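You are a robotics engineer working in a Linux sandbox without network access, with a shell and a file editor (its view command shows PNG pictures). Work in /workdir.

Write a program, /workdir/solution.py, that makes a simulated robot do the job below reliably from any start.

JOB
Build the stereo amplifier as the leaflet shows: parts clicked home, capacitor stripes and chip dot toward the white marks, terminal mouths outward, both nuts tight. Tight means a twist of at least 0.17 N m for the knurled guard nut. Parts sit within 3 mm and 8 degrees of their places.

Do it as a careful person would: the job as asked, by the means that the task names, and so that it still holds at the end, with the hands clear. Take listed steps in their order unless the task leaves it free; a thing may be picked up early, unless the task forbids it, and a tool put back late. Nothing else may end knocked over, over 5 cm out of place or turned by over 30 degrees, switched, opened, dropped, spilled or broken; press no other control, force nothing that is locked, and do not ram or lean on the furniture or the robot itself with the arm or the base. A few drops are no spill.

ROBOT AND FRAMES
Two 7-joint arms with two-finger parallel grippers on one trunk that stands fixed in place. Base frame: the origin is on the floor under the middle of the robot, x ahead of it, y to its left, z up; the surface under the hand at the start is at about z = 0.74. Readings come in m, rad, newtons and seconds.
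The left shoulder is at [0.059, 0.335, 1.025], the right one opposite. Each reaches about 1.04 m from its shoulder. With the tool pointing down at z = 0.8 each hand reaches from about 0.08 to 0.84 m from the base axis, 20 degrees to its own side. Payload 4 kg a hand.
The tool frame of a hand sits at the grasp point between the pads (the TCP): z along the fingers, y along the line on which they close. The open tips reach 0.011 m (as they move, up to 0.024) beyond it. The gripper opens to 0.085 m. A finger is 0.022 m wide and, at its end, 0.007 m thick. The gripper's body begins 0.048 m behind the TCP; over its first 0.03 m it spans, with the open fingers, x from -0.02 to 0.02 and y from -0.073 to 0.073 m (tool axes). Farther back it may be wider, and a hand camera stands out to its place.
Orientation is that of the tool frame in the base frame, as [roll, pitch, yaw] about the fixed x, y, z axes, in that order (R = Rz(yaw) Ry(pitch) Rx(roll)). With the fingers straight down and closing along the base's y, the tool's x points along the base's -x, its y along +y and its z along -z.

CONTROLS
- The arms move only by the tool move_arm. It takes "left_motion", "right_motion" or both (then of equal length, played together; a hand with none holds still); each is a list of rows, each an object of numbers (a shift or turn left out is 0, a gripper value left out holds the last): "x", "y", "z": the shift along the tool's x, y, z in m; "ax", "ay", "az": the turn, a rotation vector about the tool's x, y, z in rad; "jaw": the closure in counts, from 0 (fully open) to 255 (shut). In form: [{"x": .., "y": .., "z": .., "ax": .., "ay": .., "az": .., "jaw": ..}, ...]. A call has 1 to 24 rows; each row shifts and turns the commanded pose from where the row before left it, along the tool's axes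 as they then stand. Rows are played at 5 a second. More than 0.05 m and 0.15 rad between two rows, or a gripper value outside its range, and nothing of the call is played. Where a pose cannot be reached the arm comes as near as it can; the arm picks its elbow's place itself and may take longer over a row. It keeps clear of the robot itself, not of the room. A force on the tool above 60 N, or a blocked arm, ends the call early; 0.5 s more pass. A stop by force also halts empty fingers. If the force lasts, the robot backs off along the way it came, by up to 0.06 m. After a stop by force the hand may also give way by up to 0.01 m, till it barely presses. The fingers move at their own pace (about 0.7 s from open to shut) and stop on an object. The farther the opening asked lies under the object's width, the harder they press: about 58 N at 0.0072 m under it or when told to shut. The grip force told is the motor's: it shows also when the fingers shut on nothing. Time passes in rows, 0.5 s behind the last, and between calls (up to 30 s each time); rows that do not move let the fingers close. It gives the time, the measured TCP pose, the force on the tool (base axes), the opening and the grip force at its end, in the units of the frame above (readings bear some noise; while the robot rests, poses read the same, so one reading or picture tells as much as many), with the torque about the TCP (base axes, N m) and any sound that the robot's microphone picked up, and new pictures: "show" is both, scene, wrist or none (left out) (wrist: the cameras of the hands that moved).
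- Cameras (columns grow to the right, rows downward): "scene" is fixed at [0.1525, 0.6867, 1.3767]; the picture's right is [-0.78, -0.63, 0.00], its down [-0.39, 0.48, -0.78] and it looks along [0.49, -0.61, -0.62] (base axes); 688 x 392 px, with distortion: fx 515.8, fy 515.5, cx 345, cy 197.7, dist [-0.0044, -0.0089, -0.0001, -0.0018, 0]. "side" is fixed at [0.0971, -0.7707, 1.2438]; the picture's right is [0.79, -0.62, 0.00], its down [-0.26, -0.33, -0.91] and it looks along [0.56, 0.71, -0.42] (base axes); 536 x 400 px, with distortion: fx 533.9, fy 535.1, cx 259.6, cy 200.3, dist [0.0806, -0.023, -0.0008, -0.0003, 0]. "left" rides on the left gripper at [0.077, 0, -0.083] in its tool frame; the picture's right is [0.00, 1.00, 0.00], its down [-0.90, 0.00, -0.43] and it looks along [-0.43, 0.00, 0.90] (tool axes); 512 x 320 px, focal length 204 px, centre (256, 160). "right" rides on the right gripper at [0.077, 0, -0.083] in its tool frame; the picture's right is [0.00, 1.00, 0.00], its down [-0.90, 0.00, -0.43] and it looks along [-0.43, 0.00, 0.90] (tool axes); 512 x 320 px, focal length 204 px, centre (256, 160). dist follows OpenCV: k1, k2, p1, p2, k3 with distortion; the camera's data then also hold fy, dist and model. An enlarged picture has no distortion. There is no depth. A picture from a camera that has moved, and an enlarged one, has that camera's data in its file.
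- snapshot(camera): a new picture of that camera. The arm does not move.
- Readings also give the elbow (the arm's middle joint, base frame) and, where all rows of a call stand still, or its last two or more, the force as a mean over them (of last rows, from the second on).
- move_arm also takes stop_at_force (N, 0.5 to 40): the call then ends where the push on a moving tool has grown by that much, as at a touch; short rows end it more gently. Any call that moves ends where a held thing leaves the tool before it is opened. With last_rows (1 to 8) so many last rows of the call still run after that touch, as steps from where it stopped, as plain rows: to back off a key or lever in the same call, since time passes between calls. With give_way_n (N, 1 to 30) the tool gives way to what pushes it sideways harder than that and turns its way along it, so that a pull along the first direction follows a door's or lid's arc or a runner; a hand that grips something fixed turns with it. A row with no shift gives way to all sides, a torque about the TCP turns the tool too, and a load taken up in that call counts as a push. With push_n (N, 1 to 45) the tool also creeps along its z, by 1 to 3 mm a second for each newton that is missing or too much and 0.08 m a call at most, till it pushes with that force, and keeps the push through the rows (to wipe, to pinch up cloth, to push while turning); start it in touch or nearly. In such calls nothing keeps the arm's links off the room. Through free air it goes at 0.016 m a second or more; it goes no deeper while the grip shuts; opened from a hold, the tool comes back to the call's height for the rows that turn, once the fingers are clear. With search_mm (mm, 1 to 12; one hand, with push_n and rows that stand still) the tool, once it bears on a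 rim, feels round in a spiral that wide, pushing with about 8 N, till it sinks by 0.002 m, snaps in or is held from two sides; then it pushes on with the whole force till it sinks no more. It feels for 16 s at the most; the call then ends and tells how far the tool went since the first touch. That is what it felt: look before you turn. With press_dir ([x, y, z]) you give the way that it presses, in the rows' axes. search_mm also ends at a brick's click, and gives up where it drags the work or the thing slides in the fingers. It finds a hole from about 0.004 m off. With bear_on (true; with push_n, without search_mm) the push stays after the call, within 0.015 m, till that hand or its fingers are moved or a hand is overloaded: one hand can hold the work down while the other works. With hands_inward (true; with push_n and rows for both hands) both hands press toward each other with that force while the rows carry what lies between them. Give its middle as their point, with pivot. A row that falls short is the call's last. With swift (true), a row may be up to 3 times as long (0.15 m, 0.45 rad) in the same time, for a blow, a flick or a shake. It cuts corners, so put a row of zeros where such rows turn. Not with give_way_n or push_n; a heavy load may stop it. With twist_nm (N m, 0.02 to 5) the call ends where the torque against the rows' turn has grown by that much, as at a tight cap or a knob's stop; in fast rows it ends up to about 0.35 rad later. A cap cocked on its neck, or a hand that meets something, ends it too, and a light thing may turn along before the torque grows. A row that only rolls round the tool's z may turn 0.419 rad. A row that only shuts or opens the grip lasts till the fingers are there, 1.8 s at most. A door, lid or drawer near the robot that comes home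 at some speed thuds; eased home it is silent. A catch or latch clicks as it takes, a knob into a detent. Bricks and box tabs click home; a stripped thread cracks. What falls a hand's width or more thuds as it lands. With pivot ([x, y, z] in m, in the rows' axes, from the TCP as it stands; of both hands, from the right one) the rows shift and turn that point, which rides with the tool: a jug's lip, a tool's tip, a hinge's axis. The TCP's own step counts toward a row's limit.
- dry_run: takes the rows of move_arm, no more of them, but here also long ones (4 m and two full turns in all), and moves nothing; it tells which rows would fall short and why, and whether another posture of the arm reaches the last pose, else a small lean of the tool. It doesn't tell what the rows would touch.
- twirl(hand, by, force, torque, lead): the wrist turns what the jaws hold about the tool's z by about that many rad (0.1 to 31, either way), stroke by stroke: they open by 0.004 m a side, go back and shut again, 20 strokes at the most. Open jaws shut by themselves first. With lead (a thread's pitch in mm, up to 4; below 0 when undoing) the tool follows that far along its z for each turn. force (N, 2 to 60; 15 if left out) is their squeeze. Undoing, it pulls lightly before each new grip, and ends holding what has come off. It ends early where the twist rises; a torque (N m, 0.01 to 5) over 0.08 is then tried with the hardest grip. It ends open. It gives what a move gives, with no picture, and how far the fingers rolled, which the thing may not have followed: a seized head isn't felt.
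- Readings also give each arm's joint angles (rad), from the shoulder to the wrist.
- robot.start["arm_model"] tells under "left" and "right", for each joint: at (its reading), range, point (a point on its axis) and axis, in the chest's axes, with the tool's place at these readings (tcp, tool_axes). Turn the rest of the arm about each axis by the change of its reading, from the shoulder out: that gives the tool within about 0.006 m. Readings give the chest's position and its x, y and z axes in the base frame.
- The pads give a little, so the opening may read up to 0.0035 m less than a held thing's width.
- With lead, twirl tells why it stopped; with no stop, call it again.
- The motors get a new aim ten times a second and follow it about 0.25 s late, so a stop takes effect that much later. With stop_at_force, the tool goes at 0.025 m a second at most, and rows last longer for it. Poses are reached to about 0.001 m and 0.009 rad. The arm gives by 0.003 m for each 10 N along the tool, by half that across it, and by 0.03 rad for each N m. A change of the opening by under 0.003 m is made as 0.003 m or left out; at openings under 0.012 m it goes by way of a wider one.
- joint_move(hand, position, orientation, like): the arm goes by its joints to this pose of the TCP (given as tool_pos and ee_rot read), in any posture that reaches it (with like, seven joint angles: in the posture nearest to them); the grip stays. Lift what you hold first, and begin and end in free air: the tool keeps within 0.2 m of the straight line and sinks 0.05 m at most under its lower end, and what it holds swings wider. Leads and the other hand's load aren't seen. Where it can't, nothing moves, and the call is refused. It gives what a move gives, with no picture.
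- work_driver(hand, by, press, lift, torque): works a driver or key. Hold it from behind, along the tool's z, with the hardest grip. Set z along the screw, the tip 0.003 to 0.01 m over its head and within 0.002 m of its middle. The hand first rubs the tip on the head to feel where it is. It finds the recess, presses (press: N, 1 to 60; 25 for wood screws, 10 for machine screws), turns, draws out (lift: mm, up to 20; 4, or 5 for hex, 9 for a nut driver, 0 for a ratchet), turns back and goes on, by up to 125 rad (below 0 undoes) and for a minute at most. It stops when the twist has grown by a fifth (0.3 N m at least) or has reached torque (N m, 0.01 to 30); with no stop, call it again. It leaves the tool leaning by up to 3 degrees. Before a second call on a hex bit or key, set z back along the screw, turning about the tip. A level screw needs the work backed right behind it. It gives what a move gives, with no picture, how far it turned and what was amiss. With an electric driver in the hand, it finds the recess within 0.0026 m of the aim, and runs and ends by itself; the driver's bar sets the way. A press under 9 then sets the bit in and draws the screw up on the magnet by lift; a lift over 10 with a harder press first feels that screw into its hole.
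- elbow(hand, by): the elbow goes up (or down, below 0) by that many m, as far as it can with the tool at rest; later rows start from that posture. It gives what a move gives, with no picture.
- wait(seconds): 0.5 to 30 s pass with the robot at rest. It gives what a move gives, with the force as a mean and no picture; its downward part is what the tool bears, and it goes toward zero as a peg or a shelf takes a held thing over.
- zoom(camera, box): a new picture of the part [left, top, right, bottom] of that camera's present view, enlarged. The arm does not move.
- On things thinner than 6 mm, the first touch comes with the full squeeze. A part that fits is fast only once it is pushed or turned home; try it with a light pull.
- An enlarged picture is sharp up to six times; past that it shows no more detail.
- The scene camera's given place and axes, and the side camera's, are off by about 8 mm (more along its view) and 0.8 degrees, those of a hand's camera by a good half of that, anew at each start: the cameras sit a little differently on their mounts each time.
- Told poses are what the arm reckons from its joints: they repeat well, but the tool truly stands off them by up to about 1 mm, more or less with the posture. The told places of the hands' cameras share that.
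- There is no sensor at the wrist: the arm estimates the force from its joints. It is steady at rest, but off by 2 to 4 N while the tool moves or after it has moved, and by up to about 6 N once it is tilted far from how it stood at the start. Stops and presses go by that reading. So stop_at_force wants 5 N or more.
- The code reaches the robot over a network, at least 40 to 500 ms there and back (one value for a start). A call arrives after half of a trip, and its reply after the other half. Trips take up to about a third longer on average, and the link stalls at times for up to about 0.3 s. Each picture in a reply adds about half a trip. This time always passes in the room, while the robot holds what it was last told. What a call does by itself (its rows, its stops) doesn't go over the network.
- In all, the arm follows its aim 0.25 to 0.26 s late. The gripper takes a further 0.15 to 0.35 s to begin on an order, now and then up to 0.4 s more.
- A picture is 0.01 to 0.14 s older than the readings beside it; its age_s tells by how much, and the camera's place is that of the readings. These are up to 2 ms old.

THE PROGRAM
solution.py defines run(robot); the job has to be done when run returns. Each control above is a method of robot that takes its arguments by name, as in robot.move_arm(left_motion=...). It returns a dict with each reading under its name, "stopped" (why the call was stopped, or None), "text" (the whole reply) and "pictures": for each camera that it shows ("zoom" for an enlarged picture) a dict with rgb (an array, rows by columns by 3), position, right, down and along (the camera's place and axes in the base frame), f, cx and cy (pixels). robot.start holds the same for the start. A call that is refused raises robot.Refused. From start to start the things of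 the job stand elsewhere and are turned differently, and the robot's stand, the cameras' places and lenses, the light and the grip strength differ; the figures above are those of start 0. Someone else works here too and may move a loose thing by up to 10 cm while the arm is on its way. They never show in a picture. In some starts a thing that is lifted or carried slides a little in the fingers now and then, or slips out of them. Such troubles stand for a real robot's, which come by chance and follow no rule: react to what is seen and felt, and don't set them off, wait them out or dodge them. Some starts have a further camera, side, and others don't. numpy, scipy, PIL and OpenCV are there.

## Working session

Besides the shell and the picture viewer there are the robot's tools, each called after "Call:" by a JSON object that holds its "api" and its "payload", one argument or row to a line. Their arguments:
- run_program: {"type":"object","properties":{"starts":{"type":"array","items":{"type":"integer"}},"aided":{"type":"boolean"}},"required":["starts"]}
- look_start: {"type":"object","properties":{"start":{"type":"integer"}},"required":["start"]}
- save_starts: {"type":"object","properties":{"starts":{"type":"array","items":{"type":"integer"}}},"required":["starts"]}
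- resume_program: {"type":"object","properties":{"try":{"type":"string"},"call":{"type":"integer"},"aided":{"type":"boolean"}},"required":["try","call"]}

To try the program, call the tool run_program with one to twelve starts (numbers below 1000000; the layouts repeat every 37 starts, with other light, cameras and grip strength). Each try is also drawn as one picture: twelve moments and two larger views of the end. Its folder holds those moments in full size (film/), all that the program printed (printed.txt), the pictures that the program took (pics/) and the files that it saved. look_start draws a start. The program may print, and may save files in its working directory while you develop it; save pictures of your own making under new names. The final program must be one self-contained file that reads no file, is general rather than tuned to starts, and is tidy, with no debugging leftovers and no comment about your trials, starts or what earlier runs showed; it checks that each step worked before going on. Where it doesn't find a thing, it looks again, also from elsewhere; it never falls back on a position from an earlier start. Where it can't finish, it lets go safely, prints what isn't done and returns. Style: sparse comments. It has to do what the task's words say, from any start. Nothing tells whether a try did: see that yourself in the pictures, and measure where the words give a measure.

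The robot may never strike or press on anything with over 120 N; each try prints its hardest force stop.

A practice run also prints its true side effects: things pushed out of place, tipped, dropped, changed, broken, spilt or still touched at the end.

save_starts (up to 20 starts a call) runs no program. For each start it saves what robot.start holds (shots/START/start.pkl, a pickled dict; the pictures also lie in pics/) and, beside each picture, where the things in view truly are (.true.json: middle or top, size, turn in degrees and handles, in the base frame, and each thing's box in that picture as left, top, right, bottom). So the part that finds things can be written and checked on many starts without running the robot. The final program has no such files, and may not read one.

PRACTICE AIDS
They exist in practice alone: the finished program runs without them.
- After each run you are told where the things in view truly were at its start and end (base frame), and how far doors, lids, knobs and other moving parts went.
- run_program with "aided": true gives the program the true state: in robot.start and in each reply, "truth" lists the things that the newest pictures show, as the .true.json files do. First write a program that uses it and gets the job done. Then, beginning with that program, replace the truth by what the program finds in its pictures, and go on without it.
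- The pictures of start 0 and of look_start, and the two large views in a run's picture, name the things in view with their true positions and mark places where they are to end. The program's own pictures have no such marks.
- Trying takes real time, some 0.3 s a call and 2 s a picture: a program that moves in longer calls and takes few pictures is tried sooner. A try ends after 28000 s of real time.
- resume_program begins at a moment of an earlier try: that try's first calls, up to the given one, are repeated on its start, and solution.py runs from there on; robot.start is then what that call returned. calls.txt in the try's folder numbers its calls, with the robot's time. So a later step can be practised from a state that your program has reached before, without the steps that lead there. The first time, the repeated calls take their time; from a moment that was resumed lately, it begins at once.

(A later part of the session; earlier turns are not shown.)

Call:
{"api": "run_program", "payload": {
  "starts": [116,99,64,65,66,67,68,69,70,71,72,73]
}}

```text
start 116: the program ran to its end; ended at 2327 s after 1333 calls; force stops 0; side effects: none; picture: runs/023_start116/film.png
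truly, at the start (base frame, m): amplifier chassis middle [0.571, 0.15, 0.787], turned -90.0 degrees; spacer sleeve middle [0.356, -0.075, 0.761], turned 143.0 degrees; spacer sleeve middle [0.602, -0.242, 0.761], turned 104.0 degrees; heat sink middle [0.43, 0.58, 0.751], turned 50.0 degrees; guard plate middle [0.706, 0.15, 0.762], turned -90.0 degrees; amplifier chip middle [0.457, 0.108, 0.748], turned 121.0 degrees; relay middle [0.722, 0.511, 0.756], turned -81.0 degrees; blade fuse middle [0.638, 0.461, 0.751], turned -36.0 degrees; smoothing capacitor middle [0.654, 0.37, 0.759], turned -149.0 degrees; output choke middle [0.642, 0.554, 0.747], turned 116.0 degrees; terminal block middle [0.432, 0.01, 0.747], turned -58.0 degrees; small tone knob middle [0.722, -0.132, 0.756], turned -99.0 degrees; knurled guard nut middle [0.639, -0.341, 0.746], turned 14.0 degrees; smoothing capacitor middle [0.593, 0.533, 0.755], turned 124.0 degrees; output choke middle [0.506, 0.392, 0.755], turned -163.0 degrees; terminal block middle [0.605, -0.297, 0.747], turned 59.0 degrees
truly, at the end (base frame, m): 
^^^
  File "solution.py", line 2348, in build_in
    raise Stuck(f"the {kind.name} couldn't be put in: {trouble}")
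<run_path>.Stuck: the heat sink couldn't be put in: the heat sink has been drawn out

doubts []

start 99: the program ran to its end; ended at 2352 s after 1183 calls; force stops 0; side effects: none; picture: runs/023_start99/film.png
truly, at the start (base frame, m): amplifier chassis middle [0.571, 0.1, 0.787], turned -90.0 degrees; spacer sleeve middle [0.419, -0.059, 0.761], turned 156.0 degrees; spacer sleeve middle [0.629, -0.31, 0.761], turned 115.0 degrees; heat sink middle [0.421, 0.341, 0.751], turned 159.0 degrees; guard plate middle [0.706, 0.1, 0.762], turned -90.0 degrees; amplifier chip middle [0.45, 0.272, 0.746], turned -4.0 degrees; relay middle [0.698, 0.351, 0.756], turned -149.0 degrees; blade fuse middle [0.517, 0.318, 0.751], turned 74.0 degrees; smoothing capacitor middle [0.641, 0.502, 0.751], turned 89.0 degrees; output choke middle [0.705, 0.242, 0.755], turned -76.0 degrees; terminal block middle [0.542, -0.221, 0.755], turned -3.0 degrees; small tone knob middle [0.653, -0.195, 0.756], turned -111.0 degrees; knurled guard nut middle [0.528, -0.3, 0.746], turned 134.0 degrees; smoothing capacitor middle [0.723, 0.481, 0.756], turned 62.0 degrees; output choke middle [0.562, 0.448, 0.755], turned -66.0 degrees; terminal block middle [0.709, -0.056, 0.755], turned -123.0 degrees
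truly, at the end (base frame, m): amplifier chassis middle [0.571, 0.1, 0.787], turned -90.0 degrees; spacer sleeve middle [0.62, 0.15, 0.789], turned -45.0 degrees; spacer sleeve middle [0.619, -0.043, 0.789], turned -121.0 degrees; heat sink middle [0.62, 0.054, 0.794], turned -90.0 degrees; guard plate middle [0.618, 0.054, 0.812], turned 90.0 degrees; amplifier chip middle [0.619, 0.053, 0.777], turned -90.0 degrees; relay middle [0.571, 0.055, 0.778], turned -90.0 degrees; blade fuse middle [0.571, 0.139, 0.778], turned 90.0 degrees; smoothing capacitor middle [0.619, -0.008, 0.787], turned -90.0 degrees; output choke middle [0.571, 0.097, 0.777], turned 180.0 degrees; terminal block middle [0.521, -0.035, 0.779], turned -90.0 degrees; small tone knob middle [0.521, 0.129, 0.783], turned 8.0 degrees; knurled guard nut middle [0.619, -0.044, 0.821], turned -66.0 degrees; smoothing capacitor middle [0.619, 0.114, 0.787], turned -91.0 degrees; output choke middle [0.571, 0.013, 0.777], turned 90.0 degrees; small tone knob middle [0.521, 0.079, 0.783], turned 83.0 degrees
doubts []

start 64: the program ran to its end; ended at 1980 s after 1163 calls; force stops 0; side effects: none; picture: runs/023_start64/film.png
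truly, at the start (base frame, m): amplifier chassis middle [0.571, 0.05, 0.787], turned -90.0 degrees; spacer sleeve middle [0.545, -0.183, 0.769], turned -37.0 degrees; spacer sleeve middle [0.768, -0.199, 0.746], turned 94.0 degrees; heat sink middle [0.523, 0.331, 0.759], turned 125.0 degrees; guard plate middle [0.706, 0.05, 0.762], turned -90.0 degrees; amplifier chip middle [0.569, 0.249, 0.754], turned -125.0 degrees; relay middle [0.437, 0.106, 0.748], turned 162.0 degrees; blade fuse middle [0.606, 0.281, 0.751], turned 18.0 degrees; smoothing capacitor middle [0.636, 0.394, 0.759], turned -121.0 degrees; output choke middle [0.561, 0.495, 0.747], turned 105.0 degrees; terminal block middle [0.761, -0.314, 0.749], turned -26.0 degrees; small tone knob middle [0.757, -0.218, 0.752], turned 125.0 degrees; knurled guard nut middle [0.62, -0.186, 0.754], turned 69.0 degrees; smoothing capacitor middle [0.739, 0.27, 0.759], turned 65.0 degrees; output choke middle [0.611, 0.334, 0.755], turned 4.0 degrees; terminal block middle [0.502, -0.199, 0.755], turned -77.0 degrees
truly, at the end (base frame, m): amplifier chassis middle [0.569, 0.05, 0.787], turned -91.0 degrees; spacer sleeve middle [0.618, 0.101, 0.789], turned -38.0 degrees; spacer sleeve middle [0.616, -0.094, 0.789], turned -49.0 degrees; heat sink middle [0.617, 0.004, 0.794], turned -90.0 degrees; guard plate middle [0.617, 0.003, 0.812], turned -91.0 degrees; amplifier chip middle [0.617, 0.003, 0.777], turned -91.0 degrees; relay middle [0.569, 0.005, 0.778], turned -90.0 degrees; blade fuse middle [0.57, 0.089, 0.778], turned 89.0 degrees; smoothing capacitor middle [0.616, -0.058, 0.787], turned -90.0 degrees; output choke middle [0.569, -0.037, 0.777], turned 0.0 degrees; terminal block middle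 [0.518, -0.085, 0.779], turned -90.0 degrees; small tone knob middle [0.52, 0.079, 0.783], turned 40.0 degrees; knurled guard nut middle [0.616, -0.094, 0.821], turned 60.0 degrees; smoothing capacitor middle [0.618, 0.064, 0.787], turned -90.0 degrees; output choke middle [0.569, 0.047, 0.777], turned -91.0 degrees; terminal block middle [0.568, -0.085, 0.779], turned -91.0 degrees
doubts []

start 65: the program ran to its end; ended at 650 s after 391 calls; force stops 0; side effects: none; picture: runs/023_start65/film.png
truly, at the start (base frame, m): amplifier chassis middle [0.571, 0.05, 0.787], turned -90.0 degrees; spacer sleeve middle [0.723, -0.348, 0.761], turned 71.0 degrees; spacer sleeve middle [0.356, -0.08, 0.761], turned -24.0 degrees; heat sink middle [0.622, 0.496, 0.751], turned -163.0 degrees; guard plate middle [0.706, 0.05, 0.762], turned -90.0 degrees; amplifier chip middle [0.639, 0.282, 0.754], turned 4.0 degrees; relay middle [0.619, 0.378, 0.756], turned -1.0 degrees; blade fuse middle [0.527, 0.323, 0.751], turned -41.0 degrees; smoothing capacitor middle [0.724, 0.275, 0.759], turned 143.0 degrees; output choke middle [0.43, 0.12, 0.747], turned -100.0 degrees; terminal block middle [0.399, -0.104, 0.747], turned 95.0 degrees; small tone knob middle [0.375, -0.343, 0.748], turned 107.0 degrees; knurled guard nut middle [0.362, -0.159, 0.746], turned -99.0 degrees; smoothing capacitor middle [0.597, 0.264, 0.759], turned 40.0 degrees; output choke middle [0.543, 0.367, 0.755], turned 89.0 degrees; terminal block middle [0.719, -0.12, 0.755], turned -172.0 degrees
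truly, at the end (base frame, m): amplifier chassis middle [0.571, 0.05, 0.787], turned -90.0 degrees; spacer sleeve middle [0.723, -0.348, 0.761], turned 71.0 degrees; spacer sleeve middle [0.356, -0.08, 0.761], turned -24.0 degrees; heat sink middle [0.622, 0.496, 0.751], turned -163.0 degrees; guard plate middle [0.706, 0.05, 0.762], turned -90.0 degrees; amplifier chip middle [0.639, 0.282, 0.754], turned 4.0 degrees; relay middle [0.571, 0.005, 0.778], turned 90.0 degrees; blade fuse middle [0.441, -0.26, 0.743], turned 36.0 degrees; smoothing capacitor middle [0.724, 0.275, 0.759], turned 143.0 degrees; output choke middle [0.43, 0.12, 0.747], turned -100.0 degrees; terminal block middle [0.399, -0.104, 0.747], turned 95.0 degrees; small tone knob middle [0.375, -0.343, 0.748], turned 107.0 degrees; knurled guard nut middle [0.362, -0.159, 0.746], turned -99.0 degrees; smoothing capacitor middle [0.597, 0.264, 0.759], turned 40.0 degrees; output choke middle [0.543, 0.367, 0.755], turned 89.0 degrees; terminal block middle [0.719, -0.12, 0.755], turned -172.0 degrees
  File "solution.py", line 2348, in build_in
    raise Stuck(f"the {kind.name} couldn't be put in: {trouble}")
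<run_path>.Stuck: the fuse couldn't be put in: the right hand didn't get where it should

doubts []

start 66: the program ran to its end; ended at 2383 s after 1225 calls; force stops 0; side effects: none; picture: runs/023_start66/film.png
truly, at the start (base frame, m): amplifier chassis middle [0.621, -0.05, 0.787], turned -90.0 degrees; spacer sleeve middle [0.718, -0.363, 0.769], turned 29.0 degrees; spacer sleeve middle [0.863, -0.312, 0.761], turned -25.0 degrees; heat sink middle [0.767, 0.284, 0.759], turned 59.0 degrees; guard plate middle [0.756, -0.05, 0.762], turned -90.0 degrees; amplifier chip middle [0.542, 0.149, 0.754], turned 37.0 degrees; relay middle [0.688, 0.385, 0.748], turned 104.0 degrees; blade fuse middle [0.832, 0.211, 0.743], turned 2.0 degrees; smoothing capacitor middle [0.767, 0.15, 0.759], turned 96.0 degrees; output choke middle [0.765, 0.226, 0.755], turned 77.0 degrees; terminal block middle [0.592, -0.253, 0.755], turned -180.0 degrees; small tone knob middle [0.535, -0.292, 0.756], turned 173.0 degrees; knurled guard nut middle [0.471, -0.099, 0.746], turned 109.0 degrees; smoothing capacitor middle [0.481, 0.339, 0.751], turned 113.0 degrees; output choke middle [0.703, 0.169, 0.755], turned 145.0 degrees; terminal block middle [0.678, -0.355, 0.755], turned 118.0 degrees
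truly, at the end (base frame, m): amplifier chassis middle [0.62, -0.052, 0.787], turned -91.0 degrees; spacer sleeve middle [0.668, -0.001, 0.789], turned 143.0 degrees; spacer sleeve middle [0.666, -0.195, 0.789], turned -107.0 degrees; heat sink middle [0.667, -0.098, 0.794], turned 90.0 degrees; guard plate middle [0.667, -0.098, 0.812], turned -91.0 degrees; amplifier chip middle [0.667, -0.098, 0.777], turned -91.0 degrees; relay middle [0.619, -0.097, 0.778], turned -91.0 degrees; blade fuse middle [0.62, -0.012, 0.778], turned -91.0 degrees; smoothing capacitor middle [0.668, -0.037, 0.787], turned -90.0 degrees; output choke middle [0.619, -0.139, 0.777], turned 89.0 degrees; terminal block middle [0.618, -0.187, 0.779], turned -90.0 degrees; small tone knob middle [0.569, -0.072, 0.783], turned 170.0 degrees; knurled guard nut middle [0.666, -0.195, 0.821], turned -146.0 degrees; smoothing capacitor middle [0.666, -0.159, 0.787], turned -90.0 degrees; output choke middle [0.62, -0.055, 0.777], turned 89.0 degrees; terminal block middle [0.568, -0.186, 0.779], turned -90.0 degrees
doubts []

start 67: the program ran to its end; ended at 1948 s after 1131 calls; force stops 0; side effects: none; picture: runs/023_start67/film.png
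truly, at the start (base frame, m): amplifier chassis middle [0.571, 0.1, 0.787], turned -90.0 degrees; spacer sleeve middle [0.611, -0.203, 0.769], turned 60.0 degrees; spacer sleeve middle [0.439, 0.038, 0.761], turned -27.0 degrees; heat sink middle [0.514, 0.528, 0.751], turned -173.0 degrees; guard plate middle [0.706, 0.1, 0.762], turned -90.0 degrees; amplifier chip middle [0.608, 0.313, 0.754], turned -75.0 degrees; relay middle [0.713, 0.269, 0.756], turned 140.0 degrees; blade fuse middle [0.723, 0.404, 0.751], turned 24.0 degrees; smoothing capacitor middle [0.456, 0.236, 0.753], turned -168.0 degrees; output choke middle [0.618, 0.39, 0.755], turned -5.0 degrees; terminal block middle [0.565, -0.318, 0.747], turned -98.0 degrees; small tone knob middle [0.763, -0.303, 0.748], turned -74.0 degrees; knurled guard nut middle [0.572, -0.369, 0.746], turned 147.0 degrees; smoothing capacitor middle [0.453, 0.321, 0.751], turned 171.0 degrees; output choke middle [0.814, 0.384, 0.747], turned -67.0 degrees; terminal block middle [0.48, -0.181, 0.755], turned -168.0 degrees
truly, at the end (base frame, m): amplifier chassis middle [0.571, 0.1, 0.787], turned -90.0 degrees; spacer sleeve middle [0.619, -0.043, 0.789], turned 156.0 degrees; spacer sleeve middle [0.619, 0.152, 0.789], turned 118.0 degrees; heat sink middle [0.619, 0.054, 0.794], turned -90.0 degrees; guard plate middle [0.619, 0.054, 0.812], turned -90.0 degrees; amplifier chip middle [0.619, 0.054, 0.777], turned -90.0 degrees; relay middle [0.571, 0.055, 0.778], turned -90.0 degrees; blade fuse middle [0.571, 0.139, 0.778], turned 90.0 degrees; smoothing capacitor middle [0.619, 0.115, 0.787], turned -90.0 degrees; output choke middle [0.571, 0.097, 0.777], turned -90.0 degrees; terminal block middle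 [0.521, -0.035, 0.779], turned -89.0 degrees; small tone knob middle [0.521, 0.079, 0.783], turned 24.0 degrees; knurled guard nut middle [0.619, -0.043, 0.821], turned -165.0 degrees; smoothing capacitor middle [0.619, -0.007, 0.787], turned -90.0 degrees; output choke middle [0.571, 0.013, 0.777], turned 179.0 degrees; terminal block middle [0.571, -0.035, 0.779], turned -90.0 degrees
doubts []

start 68: the program ran to its end; ended at 2070 s after 1225 calls; force stops 0; side effects: none; picture: runs/023_start68/film.png
truly, at the start (base frame, m): amplifier chassis middle [0.571, 0.05, 0.787], turned -90.0 degrees; spacer sleeve middle [0.726, -0.235, 0.769], turned 37.0 degrees; spacer sleeve middle [0.504, -0.352, 0.761], turned 82.0 degrees; heat sink middle [0.591, 0.303, 0.759], turned 169.0 degrees; guard plate middle [0.706, 0.05, 0.762], turned -90.0 degrees; amplifier chip middle [0.704, 0.221, 0.754], turned 126.0 degrees; relay middle [0.692, 0.43, 0.751], turned -103.0 degrees; blade fuse middle [0.792, 0.305, 0.743], turned 17.0 degrees; smoothing capacitor middle [0.514, 0.487, 0.751], turned -94.0 degrees; output choke middle [0.652, 0.276, 0.755], turned 5.0 degrees; terminal block middle [0.737, -0.112, 0.755], turned -114.0 degrees; small tone knob middle [0.722, -0.314, 0.756], turned 29.0 degrees; knurled guard nut middle [0.707, -0.404, 0.746], turned 49.0 degrees; smoothing capacitor middle [0.776, 0.405, 0.751], turned -159.0 degrees; output choke middle [0.707, 0.337, 0.755], turned 26.0 degrees; terminal block middle [0.444, 0.107, 0.747], turned 135.0 degrees
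truly, at the end (base frame, m): amplifier chassis middle [0.571, 0.05, 0.787], turned -90.0 degrees; spacer sleeve middle [0.619, 0.101, 0.789], turned 116.0 degrees; spacer sleeve middle [0.618, -0.093, 0.789], turned -157.0 degrees; heat sink middle [0.619, 0.004, 0.794], turned -90.0 degrees; guard plate middle [0.618, 0.003, 0.812], turned -90.0 degrees; amplifier chip middle [0.619, 0.004, 0.777], turned -90.0 degrees; relay middle [0.571, 0.005, 0.778], turned 90.0 degrees; blade fuse middle [0.571, 0.088, 0.778], turned 90.0 degrees; smoothing capacitor middle [0.618, -0.057, 0.787], turned -90.0 degrees; output choke middle [0.571, 0.047, 0.777], turned 180.0 degrees; terminal block middle [0.57, -0.085, 0.779], turned -91.0 degrees; small tone knob middle [0.521, 0.029, 0.783], turned 20.0 degrees; knurled guard nut middle [0.618, -0.093, 0.821], turned -169.0 degrees; smoothing capacitor middle [0.619, 0.065, 0.787], turned -90.0 degrees; output choke middle [0.57, -0.037, 0.777], turned -180.0 degrees; terminal block middle [0.52, -0.085, 0.779], turned -90.0 degrees
doubts []

start 69: the program ran to its end; ended at 1846 s after 1108 calls; force stops 0; side effects: none; picture: runs/023_start69/film.png
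truly, at the start (base frame, m): amplifier chassis middle [0.621, -0.05, 0.787], turned -90.0 degrees; spacer sleeve middle [0.585, -0.469, 0.761], turned 60.0 degrees; spacer sleeve middle [0.653, -0.277, 0.769], turned -38.0 degrees; heat sink middle [0.571, 0.174, 0.759], turned -16.0 degrees; guard plate middle [0.756, -0.05, 0.762], turned -90.0 degrees; amplifier chip middle [0.908, 0.218, 0.746], turned 18.0 degrees; relay middle [0.666, 0.389, 0.748], turned -177.0 degrees; blade fuse middle [0.584, 0.267, 0.751], turned -94.0 degrees; smoothing capacitor middle [0.483, -0.001, 0.751], turned 100.0 degrees; output choke middle [0.724, 0.376, 0.747], turned -92.0 degrees; terminal block middle [0.656, -0.515, 0.747], turned 12.0 degrees; small tone knob middle [0.713, -0.304, 0.756], turned -73.0 degrees; knurled guard nut middle [0.624, -0.366, 0.754], turned 102.0 degrees; smoothing capacitor middle [0.769, 0.189, 0.759], turned 141.0 degrees; output choke middle [0.771, 0.084, 0.755], turned -90.0 degrees; terminal block middle [0.448, -0.219, 0.747], turned -19.0 degrees
truly, at the end (base frame, m): amplifier chassis middle [0.621, -0.05, 0.787], turned -90.0 degrees; spacer sleeve middle [0.668, -0.193, 0.789], turned 170.0 degrees; spacer sleeve middle [0.668, 0.001, 0.789], turned 95.0 degrees; heat sink middle [0.668, -0.096, 0.794], turned -90.0 degrees; guard plate middle [0.668, -0.096, 0.812], turned -90.0 degrees; amplifier chip middle [0.668, -0.096, 0.777], turned -90.0 degrees; relay middle [0.62, -0.095, 0.778], turned 90.0 degrees; blade fuse middle [0.621, -0.012, 0.778], turned 90.0 degrees; smoothing capacitor middle [0.669, -0.035, 0.787], turned -90.0 degrees; output choke middle [0.62, -0.137, 0.777], turned -90.0 degrees; terminal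 block middle [0.57, -0.185, 0.779], turned -91.0 degrees; small tone knob middle [0.571, -0.021, 0.783], turned 14.0 degrees; knurled guard nut middle [0.668, -0.193, 0.821], turned -76.0 degrees; smoothing capacitor middle [0.668, -0.157, 0.787], turned -90.0 degrees; output choke middle [0.621, -0.053, 0.777], turned 0.0 degrees; terminal block middle [0.62, -0.185, 0.779], turned -90.0 degrees
doubts []

start 70: the program ran to its end; ended at 2193 s after 1174 calls; force stops 0; side effects: none; picture: runs/023_start70/film.png
truly, at the start (base frame, m): amplifier chassis middle [0.571, -0.05, 0.787], turned -90.0 degrees; spacer sleeve middle [0.785, -0.293, 0.761], turned -152.0 degrees; spacer sleeve middle [0.481, -0.254, 0.769], turned -28.0 degrees; heat sink middle [0.551, 0.342, 0.756], turned 43.0 degrees; guard plate middle [0.706, -0.05, 0.762], turned -90.0 degrees; amplifier chip middle [0.451, 0.363, 0.746], turned -159.0 degrees; relay middle [0.645, 0.312, 0.756], turned 84.0 degrees; blade fuse middle [0.417, 0.141, 0.743], turned -109.0 degrees; smoothing capacitor middle [0.572, 0.165, 0.759], turned -57.0 degrees; output choke middle [0.505, 0.203, 0.755], turned -76.0 degrees; terminal block middle [0.685, -0.222, 0.755], turned -29.0 degrees; small tone knob middle [0.372, -0.198, 0.748], turned 173.0 degrees; knurled guard nut middle [0.835, -0.366, 0.746], turned 49.0 degrees; smoothing capacitor middle [0.741, 0.199, 0.759], turned -45.0 degrees; output choke middle [0.488, 0.15, 0.755], turned -79.0 degrees; terminal block middle [0.4, -0.4, 0.747], turned -27.0 degrees
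truly, at the end (base frame, m): amplifier chassis middle [0.57, -0.05, 0.787], turned -90.0 degrees; spacer sleeve middle [0.619, -0.193, 0.789], turned 109.0 degrees; spacer sleeve middle [0.619, 0.001, 0.789], turned 40.0 degrees; heat sink middle [0.618, -0.096, 0.794], turned -90.0 degrees; guard plate middle [0.618, -0.096, 0.812], turned -90.0 degrees; amplifier chip middle [0.618, -0.096, 0.776], turned -90.0 degrees; relay middle [0.57, -0.095, 0.778], turned 90.0 degrees; blade fuse middle [0.571, -0.012, 0.778], turned 90.0 degrees; smoothing capacitor middle [0.618, -0.035, 0.787], turned -90.0 degrees; output choke middle [0.57, -0.137, 0.777], turned 0.0 degrees; terminal block middle [0.57, -0.185, 0.779], turned -90.0 degrees; small tone knob middle [0.521, -0.021, 0.783], turned -102.0 degrees; knurled guard nut middle [0.618, -0.193, 0.821], turned 107.0 degrees; smoothing capacitor middle [0.618, -0.157, 0.787], turned -90.0 degrees; output choke middle [0.57, -0.053, 0.777], turned 90.0 degrees; terminal block middle [0.52, -0.185, 0.779], turned -90.0 degrees
doubts []

start 71: the program ran to its end; ended at 2105 s after 1174 calls; force stops 0; side effects: none; picture: runs/023_start71/film.png
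truly, at the start (base frame, m): amplifier chassis middle [0.571, -0.05, 0.787], turned -90.0 degrees; spacer sleeve middle [0.69, -0.41, 0.769], turned -106.0 degrees; spacer sleeve middle [0.455, -0.269, 0.746], turned -90.0 degrees; heat sink middle [0.496, 0.389, 0.751], turned -135.0 degrees; guard plate middle [0.706, -0.05, 0.762], turned -90.0 degrees; amplifier chip middle [0.566, 0.221, 0.754], turned 104.0 degrees; relay middle [0.418, 0.176, 0.748], turned -179.0 degrees; blade fuse middle [0.516, 0.24, 0.751], turned 86.0 degrees; smoothing capacitor middle [0.65, 0.388, 0.751], turned -79.0 degrees; output choke middle [0.822, 0.268, 0.747], turned 149.0 degrees; terminal block middle [0.421, -0.433, 0.747], turned -114.0 degrees; small tone knob middle [0.332, -0.193, 0.748], turned 123.0 degrees; knurled guard nut middle [0.735, -0.349, 0.754], turned -52.0 degrees; smoothing capacitor middle [0.808, 0.203, 0.751], turned 140.0 degrees; output choke middle [0.744, 0.208, 0.755], turned 10.0 degrees; terminal block middle [0.844, -0.37, 0.747], turned -114.0 degrees
truly, at the end (base frame, m): amplifier chassis middle [0.57, -0.05, 0.787], turned -90.0 degrees; spacer sleeve middle [0.618, -0.193, 0.789], turned 32.0 degrees; spacer sleeve middle [0.618, 0.001, 0.789], turned 131.0 degrees; heat sink middle [0.618, -0.097, 0.794], turned 89.0 degrees; guard plate middle [0.617, -0.097, 0.812], turned -90.0 degrees; amplifier chip middle [0.618, -0.096, 0.777], turned -90.0 degrees; relay middle [0.57, -0.095, 0.778], turned 90.0 degrees; blade fuse middle [0.57, -0.011, 0.778], turned 90.0 degrees; smoothing capacitor middle [0.618, -0.157, 0.787], turned -90.0 degrees; output choke middle [0.57, -0.137, 0.777], turned 90.0 degrees; terminal block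 middle [0.519, -0.185, 0.779], turned -90.0 degrees; small tone knob middle [0.52, -0.071, 0.783], turned 64.0 degrees; knurled guard nut middle [0.617, -0.193, 0.821], turned 55.0 degrees; smoothing capacitor middle [0.618, -0.035, 0.787], turned -90.0 degrees; output choke middle [0.57, -0.053, 0.777], turned -91.0 degrees; terminal block middle [0.569, -0.185, 0.779], turned -91.0 degrees
doubts []

start 72: the program ran to its end; ended at 3064 s after 2055 calls; force stops 0; side effects: ka tone1 on the floor; picture: runs/023_start72/film.png
truly, at the start (base frame, m): amplifier chassis middle [0.571, 0.05, 0.787], turned -90.0 degrees; spacer sleeve middle [0.636, -0.222, 0.769], turned -169.0 degrees; spacer sleeve middle [0.439, -0.067, 0.761], turned -148.0 degrees; heat sink middle [0.494, 0.478, 0.751], turned 97.0 degrees; guard plate middle [0.706, 0.05, 0.762], turned -90.0 degrees; amplifier chip middle [0.56, 0.334, 0.754], turned 177.0 degrees; relay middle [0.561, 0.375, 0.756], turned -152.0 degrees; blade fuse middle [0.459, 0.007, 0.743], turned 37.0 degrees; smoothing capacitor middle [0.758, 0.363, 0.755], turned 34.0 degrees; output choke middle [0.492, 0.248, 0.755], turned 85.0 degrees; terminal block middle [0.669, -0.276, 0.755], turned -65.0 degrees; small tone knob middle [0.49, -0.359, 0.748], turned 72.0 degrees; knurled guard nut middle [0.729, -0.225, 0.754], turned -101.0 degrees; smoothing capacitor middle [0.459, 0.206, 0.755], turned 151.0 degrees; output choke middle [0.638, 0.3, 0.755], turned 20.0 degrees; terminal block middle [0.572, -0.296, 0.755], turned 120.0 degrees
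truly, at the end (base frame, m): amplifier chassis middle [0.57, 0.049, 0.787], turned -90.0 degrees; spacer sleeve middle [0.618, -0.094, 0.789], turned -86.0 degrees; spacer sleeve middle [0.619, 0.1, 0.789], turned 31.0 degrees; heat sink middle [0.619, 0.002, 0.794], turned -90.0 degrees; guard plate middle [0.619, 0.002, 0.812], turned -90.0 degrees; amplifier chip middle [0.618, 0.003, 0.777], turned -90.0 degrees; relay middle [0.57, 0.004, 0.778], turned -91.0 degrees; blade fuse middle [0.571, 0.089, 0.778], turned 90.0 degrees; smoothing capacitor middle [0.618, -0.058, 0.787], turned -90.0 degrees; output choke middle [0.57, 0.046, 0.777], turned 0.0 degrees; terminal block middle [0.57, -0.086, 0.779], turned -90.0 degrees; small tone knob middle [0.057, 0.68, 0.01], turned -55.0 degrees; knurled guard nut middle [0.617, -0.094, 0.821], turned 28.0 degrees; smoothing capacitor middle [0.618, 0.064, 0.787], turned -92.0 degrees; output choke middle [0.57, -0.038, 0.777], turned -90.0 degrees; terminal block middle [0.52, -0.086, 0.779], turned -91.0 degrees
 2332, in build_in
    last = self.next_move(kind, place)
  File "solution.py", line 2287, in next_move
    raise Stuck(f"no {kind.name} is to be found")
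<run_path>.Stuck: no tone knob is to be found

doubts []

start 73: the program ran to its end; ended at 1233 s after 879 calls; force stops 0; side effects: none; picture: runs/023_start73/film.png
truly, at the start (base frame, m): amplifier chassis middle [0.621, -0.1, 0.787], turned -90.0 degrees; spacer sleeve middle [0.519, -0.521, 0.761], turned 98.0 degrees; spacer sleeve middle [0.68, -0.332, 0.769], turned 53.0 degrees; heat sink middle [0.85, 0.242, 0.751], turned -60.0 degrees; guard plate middle [0.756, -0.1, 0.762], turned -90.0 degrees; amplifier chip middle [0.807, 0.164, 0.75], turned 135.0 degrees; relay middle [0.669, 0.119, 0.756], turned -117.0 degrees; blade fuse middle [0.488, 0.078, 0.743], turned -159.0 degrees; smoothing capacitor middle [0.739, 0.314, 0.751], turned -91.0 degrees; output choke middle [0.528, 0.117, 0.755], turned -115.0 degrees; terminal block middle [0.79, -0.42, 0.755], turned -22.0 degrees; small tone knob middle [0.433, -0.244, 0.748], turned 89.0 degrees; knurled guard nut middle [0.671, -0.286, 0.754], turned -25.0 degrees; smoothing capacitor middle [0.719, 0.179, 0.759], turned -162.0 degrees; output choke middle [0.733, 0.094, 0.755], turned -67.0 degrees; terminal block middle [0.569, -0.396, 0.755], turned 138.0 degrees
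truly, at the end (base frame, m): amplifier chassis middle [0.617, -0.101, 0.787], turned -89.0 degrees; spacer sleeve middle [0.519, -0.521, 0.761], turned 98.0 degrees; spacer sleeve middle [0.68, -0.332, 0.769], turned 53.0 degrees; heat sink middle [0.85, 0.242, 0.751], turned -60.0 degrees; guard plate middle [0.756, -0.1, 0.762], turned -90.0 degrees; amplifier chip middle [0.666, -0.146, 0.777], turned -89.0 degrees; relay middle [0.618, -0.146, 0.778], turned -89.0 degrees; blade fuse middle [0.616, -0.062, 0.778], turned 91.0 degrees; smoothing capacitor middle [0.739, 0.314, 0.751], turned -91.0 degrees; output choke middle [0.617, -0.104, 0.777], turned 91.0 degrees; terminal block middle [0.57, -0.237, 0.779], turned -90.0 degrees; small tone knob middle [0.433, -0.244, 0.748], turned 89.0 degrees; knurled guard nut middle [0.671, -0.286, 0.754], turned -25.0 degrees; smoothing capacitor middle [0.473, -0.225, 0.757], turned 130.0 degrees; output choke middle [0.619, -0.188, 0.777], turned 1.0 degrees; terminal block middle [0.62, -0.236, 0.779], turned -89.0 degrees
e "solution.py", line 2348, in build_in
    raise Stuck(f"the {kind.name} couldn't be put in: {trouble}")
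<run_path>.Stuck: the capacitor couldn't be put in: the right hand didn't get where it should

doubts []
```

```bash
cd /workdir
grep -h TWIST runs/023*/log.txt | cut -c1-230 | head -16; for s in 65 73; do echo == $s; grep -n -m1 -B14 -A10 FOLLOW runs/023_start$s/log.txt | grep -v -E "feel|doubles" | cut -c1-330; done
```

```text
[3081] TWIST left 20.80 0.000:-0.12 0.002:-0.12 0.014:-0.13 0.025:-0.26 0.027:-0.20 0.037:-0.26 0.047:-0.24 0.058:-0.27 0.060:-0.28 0.070:-0.26 0.080:-0.25 0.086:-0.21 0.095:-0.33 0.105:-0.31 0.109:-0.13 0.117:-0.25 0.128:-0.28 0.
[3200] TWIST right 20.50 0.000:0.09 -0.000:0.13 0.010:0.00 0.014:-0.04 0.023:-0.06 0.033:-0.05 0.042:-0.04 0.043:-0.08 0.054:-0.28 0.061:-0.21 0.066:-0.21 0.073:-0.06 0.080:-0.28 0.087:-0.25 0.100:-0.21 0.107:-0.30 0.110:-0.36 0.1
[3638] TWIST left 22.00 0.000:-0.13 0.004:-0.33 0.009:-0.25 0.014:-0.29 0.030:-0.23 0.035:-0.20 0.041:-0.17 0.046:-0.26 0.060:-0.24 0.067:-0.19 0.072:-0.14 0.077:-0.19 0.091:-0.16 0.098:-0.12 0.104:-0.15 0.115:-0.13 0.123:-0.09 0.
[3791] TWIST right 22.00 0.000:0.00 0.004:-0.07 0.011:-0.13 0.016:-0.23 0.023:-0.16 0.039:-0.22 0.044:-0.11 0.049:-0.10 0.056:-0.22 0.070:-0.22 0.075:-0.10 0.081:-0.08 0.088:-0.14 0.100:-0.23 0.107:-0.12 0.112:-0.18 0.125:-0.22 0.
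[3129] TWIST right 20.40 0.000:-0.17 0.011:-0.16 0.023:-0.14 0.023:-0.13 0.035:-0.13 0.045:-0.05 0.049:-0.05 0.061:-0.04 0.067:-0.02 0.080:-0.02 0.080:-0.03 0.093:-0.12 0.101:-0.16 0.103:-0.13 0.110:-0.30 0.120:-0.45
[3275] TWIST left 20.40 0.000:-0.07 0.003:-0.14 0.012:-0.16 0.023:-0.23 0.027:-0.20 0.033:-0.21 0.045:-0.34 0.050:-0.16 0.061:-0.33 0.071:-0.21 0.076:-0.14 0.085:-0.33 0.090:-0.18 0.101:-0.33 0.110:-0.25 0.115:-0.21 0.124:-0.23 0.
[3390] TWIST left 20.70 0.000:-0.02 0.005:-0.14 0.008:-0.01 0.017:0.02 0.024:-0.14 0.035:-0.16 0.042:0.01 0.050:0.04 0.059:0.08 0.066:0.01 0.073:0.03 0.080:0.09 0.091:0.20 0.097:0.23 0.108:0.23 0.117:0.06 0.125:0.15 0.136:0.24 0.1
[3525] TWIST right 20.40 0.000:0.09 0.002:0.03 0.009:-0.03 0.018:-0.03 0.027:-0.04 0.037:-0.07 0.048:-0.03 0.049:0.05 0.060:0.01 0.070:-0.03 0.072:0.04 0.082:-0.01 0.095:-0.06 0.105:-0.03 0.107:0.00 0.119:0.00 0.123:0.01 0.135:-0.
[3090] TWIST right 20.30 0.000:-0.29 0.011:-0.38 0.011:-0.35 0.021:-0.23 0.032:-0.29 0.036:-0.35 0.046:-0.35 0.056:-0.35 0.058:-0.28 0.069:-0.39 0.079:-0.36 0.087:-0.25 0.098:-0.38 0.102:-0.29 0.112:-0.29 0.114:-0.31 0.126:-0.35 0
[3207] TWIST left 20.30 0.000:-0.11 0.003:-0.13 0.008:-0.29 0.019:-0.13 0.023:-0.14 0.033:-0.23 0.038:-0.18 0.049:-0.26 0.059:-0.21 0.062:-0.16 0.073:-0.22 0.082:-0.36 0.085:-0.21 0.096:-0.28 0.106:-0.32 0.111:-0.28 0.122:-0.27 0.
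[3342] TWIST left 20.40 0.000:0.02 0.006:-0.09 0.015:-0.02 0.023:-0.02 0.032:0.02 0.043:0.03 0.051:0.01 0.053:0.10 0.064:0.03 0.074:0.10 0.077:0.11 0.088:0.05 0.098:0.12 0.112:0.14 0.112:0.16 0.126:0.15 0.130:0.17 0.142:0.08 0.144
[3477] TWIST right 20.40 0.000:-0.14 0.000:-0.18 0.011:-0.24 0.021:-0.22 0.032:-0.31 0.034:-0.29 0.042:-0.33 0.053:-0.34 0.056:-0.27 0.067:-0.40 0.077:-0.31 0.086:-0.14 0.095:-0.40 0.098:-0.26 0.107:-0.35 0.117:-0.35 0.121:-0.30 0
[3172] TWIST right 20.40 0.000:0.05 0.008:0.03 0.011:0.04 0.019:0.00 0.031:0.10 0.040:0.10 0.042:0.16 0.052:0.11 0.065:0.12 0.073:0.18 0.073:0.11 0.084:0.09 0.096:0.11 0.106:0.08 0.110:0.10 0.122:0.10 0.124:0.15 0.136:0.08 0.139:0
[3336] TWIST left 20.40 0.000:-0.13 0.000:-0.08 0.012:-0.12 0.015:-0.09 0.028:-0.09 0.031:-0.04 0.043:-0.08 0.047:-0.05 0.059:-0.15 0.064:-0.12 0.076:-0.22 0.080:-0.12 0.092:-0.31 0.096:-0.12 0.108:-0.36 0.113:-0.21 0.123:-0.23 0.
[3388] TWIST right 21.60 0.000:-0.09 0.002:-0.21 0.011:-0.29 0.021:-0.35 0.027:-0.23 0.037:-0.34 0.042:-0.19 0.051:-0.32 0.061:-0.27 0.067:-0.16 0.075:-0.32 0.086:-0.34 0.090:-0.16 0.100:-0.33 0.110:-0.32 0.115:-0.26 0.125:-0.35 0
[3554] TWIST left 20.50 0.000:0.15 0.010:-0.04 0.012:0.11 0.023:0.06 0.031:0.06 0.044:0.06 0.044:-0.02 0.054:0.01 0.063:-0.04 0.071:-0.05 0.073:0.02 0.082:-0.08 0.089:-0.17 0.096:-0.17 0.103:-0.11 0.108:-0.18 0.120:-0.33 0.127:-0.
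== 65
238-[844]     go left 16 0 False [ 0.7  0.9  0.4  1.2 -0.3  1.1 -1.7] -0.26
239-[849]     went [-0.1  0.2  0.7  1.8 -0.1  1.2 -0.5] -0.14
240-[849]     go right 24 2 False [-1.2  0.2 -0.6  1.8  0.1  1.2  2.4] 0.14
241-[856]     went [ 1.   1.  -0.   1.6 -0.3 -0.5  0.2] 0.04
242-[858] sight sight_002 0.89 55.43 [0.6 1.1 0.1] [ 0.2  0.1 -0. ]
246-[870] down 1.45 [-0.5  0.  -1.4] [-1.3 -3.3  5.4]
247-[873] ground 0.05 [-1.5 -3.3  5.5]
248-[878] grip 18.80 19.00 [-0.9 -1.   0.5] [0.6 0.1 0. ] 35.20
249-[882] hand hand_003 0.89 0.89 0 [-0.9  0.6 -0.2] 0.20 18.80
250-[882] UNWIND right [ 1.   1.  -0.   1.6 -0.3 -0.5  0.2] 0.04
251-[884]     go right 54 10 True [ 1.   1.  -0.   1.6 -0.3 -0.5  0.2] 0.04
252:[900] FOLLOW [   80.8   -31.     49.8   -76.9    96.1 -1360.2] [-1.5  0.9  1.4] [ 1.   1.2  2.2  1.8 -1.1  2.1 -3.1] right hand out of reach, approached as far as the arm can: row 20 (row 20: joint 6, 7 at its end (1 is at the shoulder); short by 0.007 m and 0.105 rad)
253-[902] TROUBLE OutOfReach the right hand didn't get where it should [-124.6 -228.2  227.4]
254-[903] FOLLOW [-0.8 -3.5 22.6  0.  -0.  -0. ] [-0.7  1.   1.3] [ 1.   1.2  2.2  1.8 -1.1  2.1 -3.1] right hand out of reach, approached as far as the arm can: row 1 (row 1: joint 6, 7 at its end (1 is at the shoulder); short by 0.008 m and 0.0 rad)
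255-[904] TROUBLE OutOfReach the right hand didn't get where it should [-125.2 -228.7  234.4]
256-[906] FOLLOW [-0.9 -3.7 22.5 -6.8  1.8 -6.8] [0.1 0.5 1. ] [ 1.   1.2  2.2  1.8 -1.1  2.1 -3.1] right hand out of reach, approached as far as the arm can: row 1 (row 1: joint 6, 7 at its end (1 is at the shoulder); short by 0.008 m and 0.0 rad)
257-[907] TROUBLE OutOfReach the right hand didn't get where it should [-126.1 -229.6  241.6]
258-[909] FOLLOW [-0.6 -4.6 22.7 -1.  -1.9 -1.2] [-0.5  0.   0.7] [ 1.   1.1  2.2  1.8 -1.1  2.1 -3.1] right hand out of reach, approached as far as the arm can: row 1 (row 1: joint 6, 7 at its end (1 is at the shoulder); short by 0.008 m and 0.0 rad)
259-[910] TROUBLE OutOfReach the right hand didn't get where it should [-127.4 -231.   248.5]
260-[912] FOLLOW [-2.  -3.9 23.2  2.2  2.  -8.8] [-0.2  0.2 -0.7] [ 1.   1.1  2.2  1.8 -1.1  2.1 -3.1] right hand out of reach, approached as far as the arm can: row 1 (row 1: joint 6, 7 at its end (1 is at the shoulder); short by 0.008 m and 0.0 rad)
261-[913] TROUBLE OutOfReach the right hand didn't get where it should [-127.5 -232.6  255.3]
262-[914] FOLLOW [ -0.7  -4.2  22.8 -10.    0.9   1.1] [-0.5 -0.5  0.5] [ 1.   1.1  2.2  1.8 -1.1  2.1 -3.1] right hand out of reach, approached as far as the arm can: row 1 (row 1: joint 6, 7 at its end (1 is at the shoulder); short by 0.008 m and 0.0 rad)
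== 73
607-[1653] CKPT p7 time 1121.20 cpu 82.82 MB 244
608-[1653] == PLAN capacitor right 60 -30 4.36 True [ 96.6 325.   -7.5] [48. 61.  2.]
609-[1654]     go right 23 0 False [-0.1  1.  -0.8  1.3  0.7  1.2  0.9] 0.65
610-[1658]     went [ 1.3  1.3  1.   1.4  0.5 -0.2 -1.5] -0.88
611-[1660] sight sight_015 0.83 112.35 [-0.1  0.7 -0.1] [-0.3 -0.7  0.1]
615-[1668] down 2.38 [-0.6  0.5 -1.2] [-2.3 -2.8  9.5]
616-[1671] ground 1.08 [-2.1 -2.6  9.6]
617-[1677] grip 21.90 22.00 [ 0.4 -0.2  5.2] [ 0.1  0.2 -0. ] 61.10
618-[1681] hand hand_026 0.79 0.79 0 [ 0.5 -0.1  1.4] -0.18 21.90
619-[1681] UNWIND right [ 1.3  1.3  1.   1.4  0.4 -0.2 -1.5] -0.89
620-[1683]     go right 54 6 True [ 1.3  1.3  1.   1.4  0.4 -0.2 -1.5] -0.89
621:[1696] FOLLOW [   99.2   -69.5    71.   -163.9   110.9 -1966.9] [-0.1  1.4 -0.1] [ 1.   1.3  2.2  1.8 -1.3  2.  -3.1] right hand out of reach, approached as far as the arm can: row 15 (row 15: joint 6, 7 at its end (1 is at the shoulder); short by 0.005 m and 0.087 rad)
622-[1697] TROUBLE OutOfReach the right hand didn't get where it should [-131.5  -63.8  206. ]
623-[1699] FOLLOW [-0.5 -5.  14.4  1.5  2.2 -7.7] [ 0.8  1.1 -1. ] [ 1.   1.3  2.2  1.8 -1.3  2.1 -3.1] right hand out of reach, approached as far as the arm can: row 2 (row 2: joint 6, 7 at its end (1 is at the shoulder); short by 0.016 m and 0.0 rad)
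624-[1699] TROUBLE OutOfReach the right hand didn't get where it should [-132.3  -65.8  220.7]
625-[1701] FOLLOW [ 0.9 -4.7 15.6 -9.1 -3.8 -1.6] [-0.4  0.7 -0.5] [ 1.   1.3  2.2  1.8 -1.3  2.1 -3.1] right hand out of reach, approached as far as the arm can: row 2 (row 2: joint 6, 7 at its end (1 is at the shoulder); short by 0.016 m and 0.0 rad)
626-[1701] TROUBLE OutOfReach the right hand didn't get where it should [-133.9  -67.5  234.6]
627-[1702] FOLLOW [ 0.3 -3.8 15.5 -0.5  1.3 -7.9] [ 0.   0.  -1.1] [ 1.   1.2  2.2  1.7 -1.2  2.1 -3.1] right hand out of reach, approached as far as the arm can: row 2 (row 2: joint 6, 7 at its end (1 is at the shoulder); short by 0.016 m and 0.0 rad)
628-[1703] TROUBLE OutOfReach the right hand didn't get where it should [-134.3  -68.8  249.1]
629-[1704] FOLLOW [ 1.2 -5.7 20.9  1.5  2.1 -6.7] [ 0.2  0.6 -1.2] [ 1.   1.2  2.2  1.7 -1.2  2.1 -3.1] right hand out of reach, approached as far as the arm can: row 1 (row 1: joint 6, 7 at its end (1 is at the shoulder); short by 0.007 m and 0.0 rad)
630-[1705] TROUBLE OutOfReach the right hand didn't get where it should [-135.8  -70.6  257.6]
631-[1706] FOLLOW [ 1.2 -4.6 21.5 -9.1 -2.8 -1.5] [ 0.4  0.6 -1.1] [ 1.   1.2  2.2  1.7 -1.2  2.1 -3.1] right hand out of reach, approached as far as the arm can: row 1 (row 1: joint 6, 7 at its end (1 is at the shoulder); short by 0.007 m and 0.0 rad)
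```

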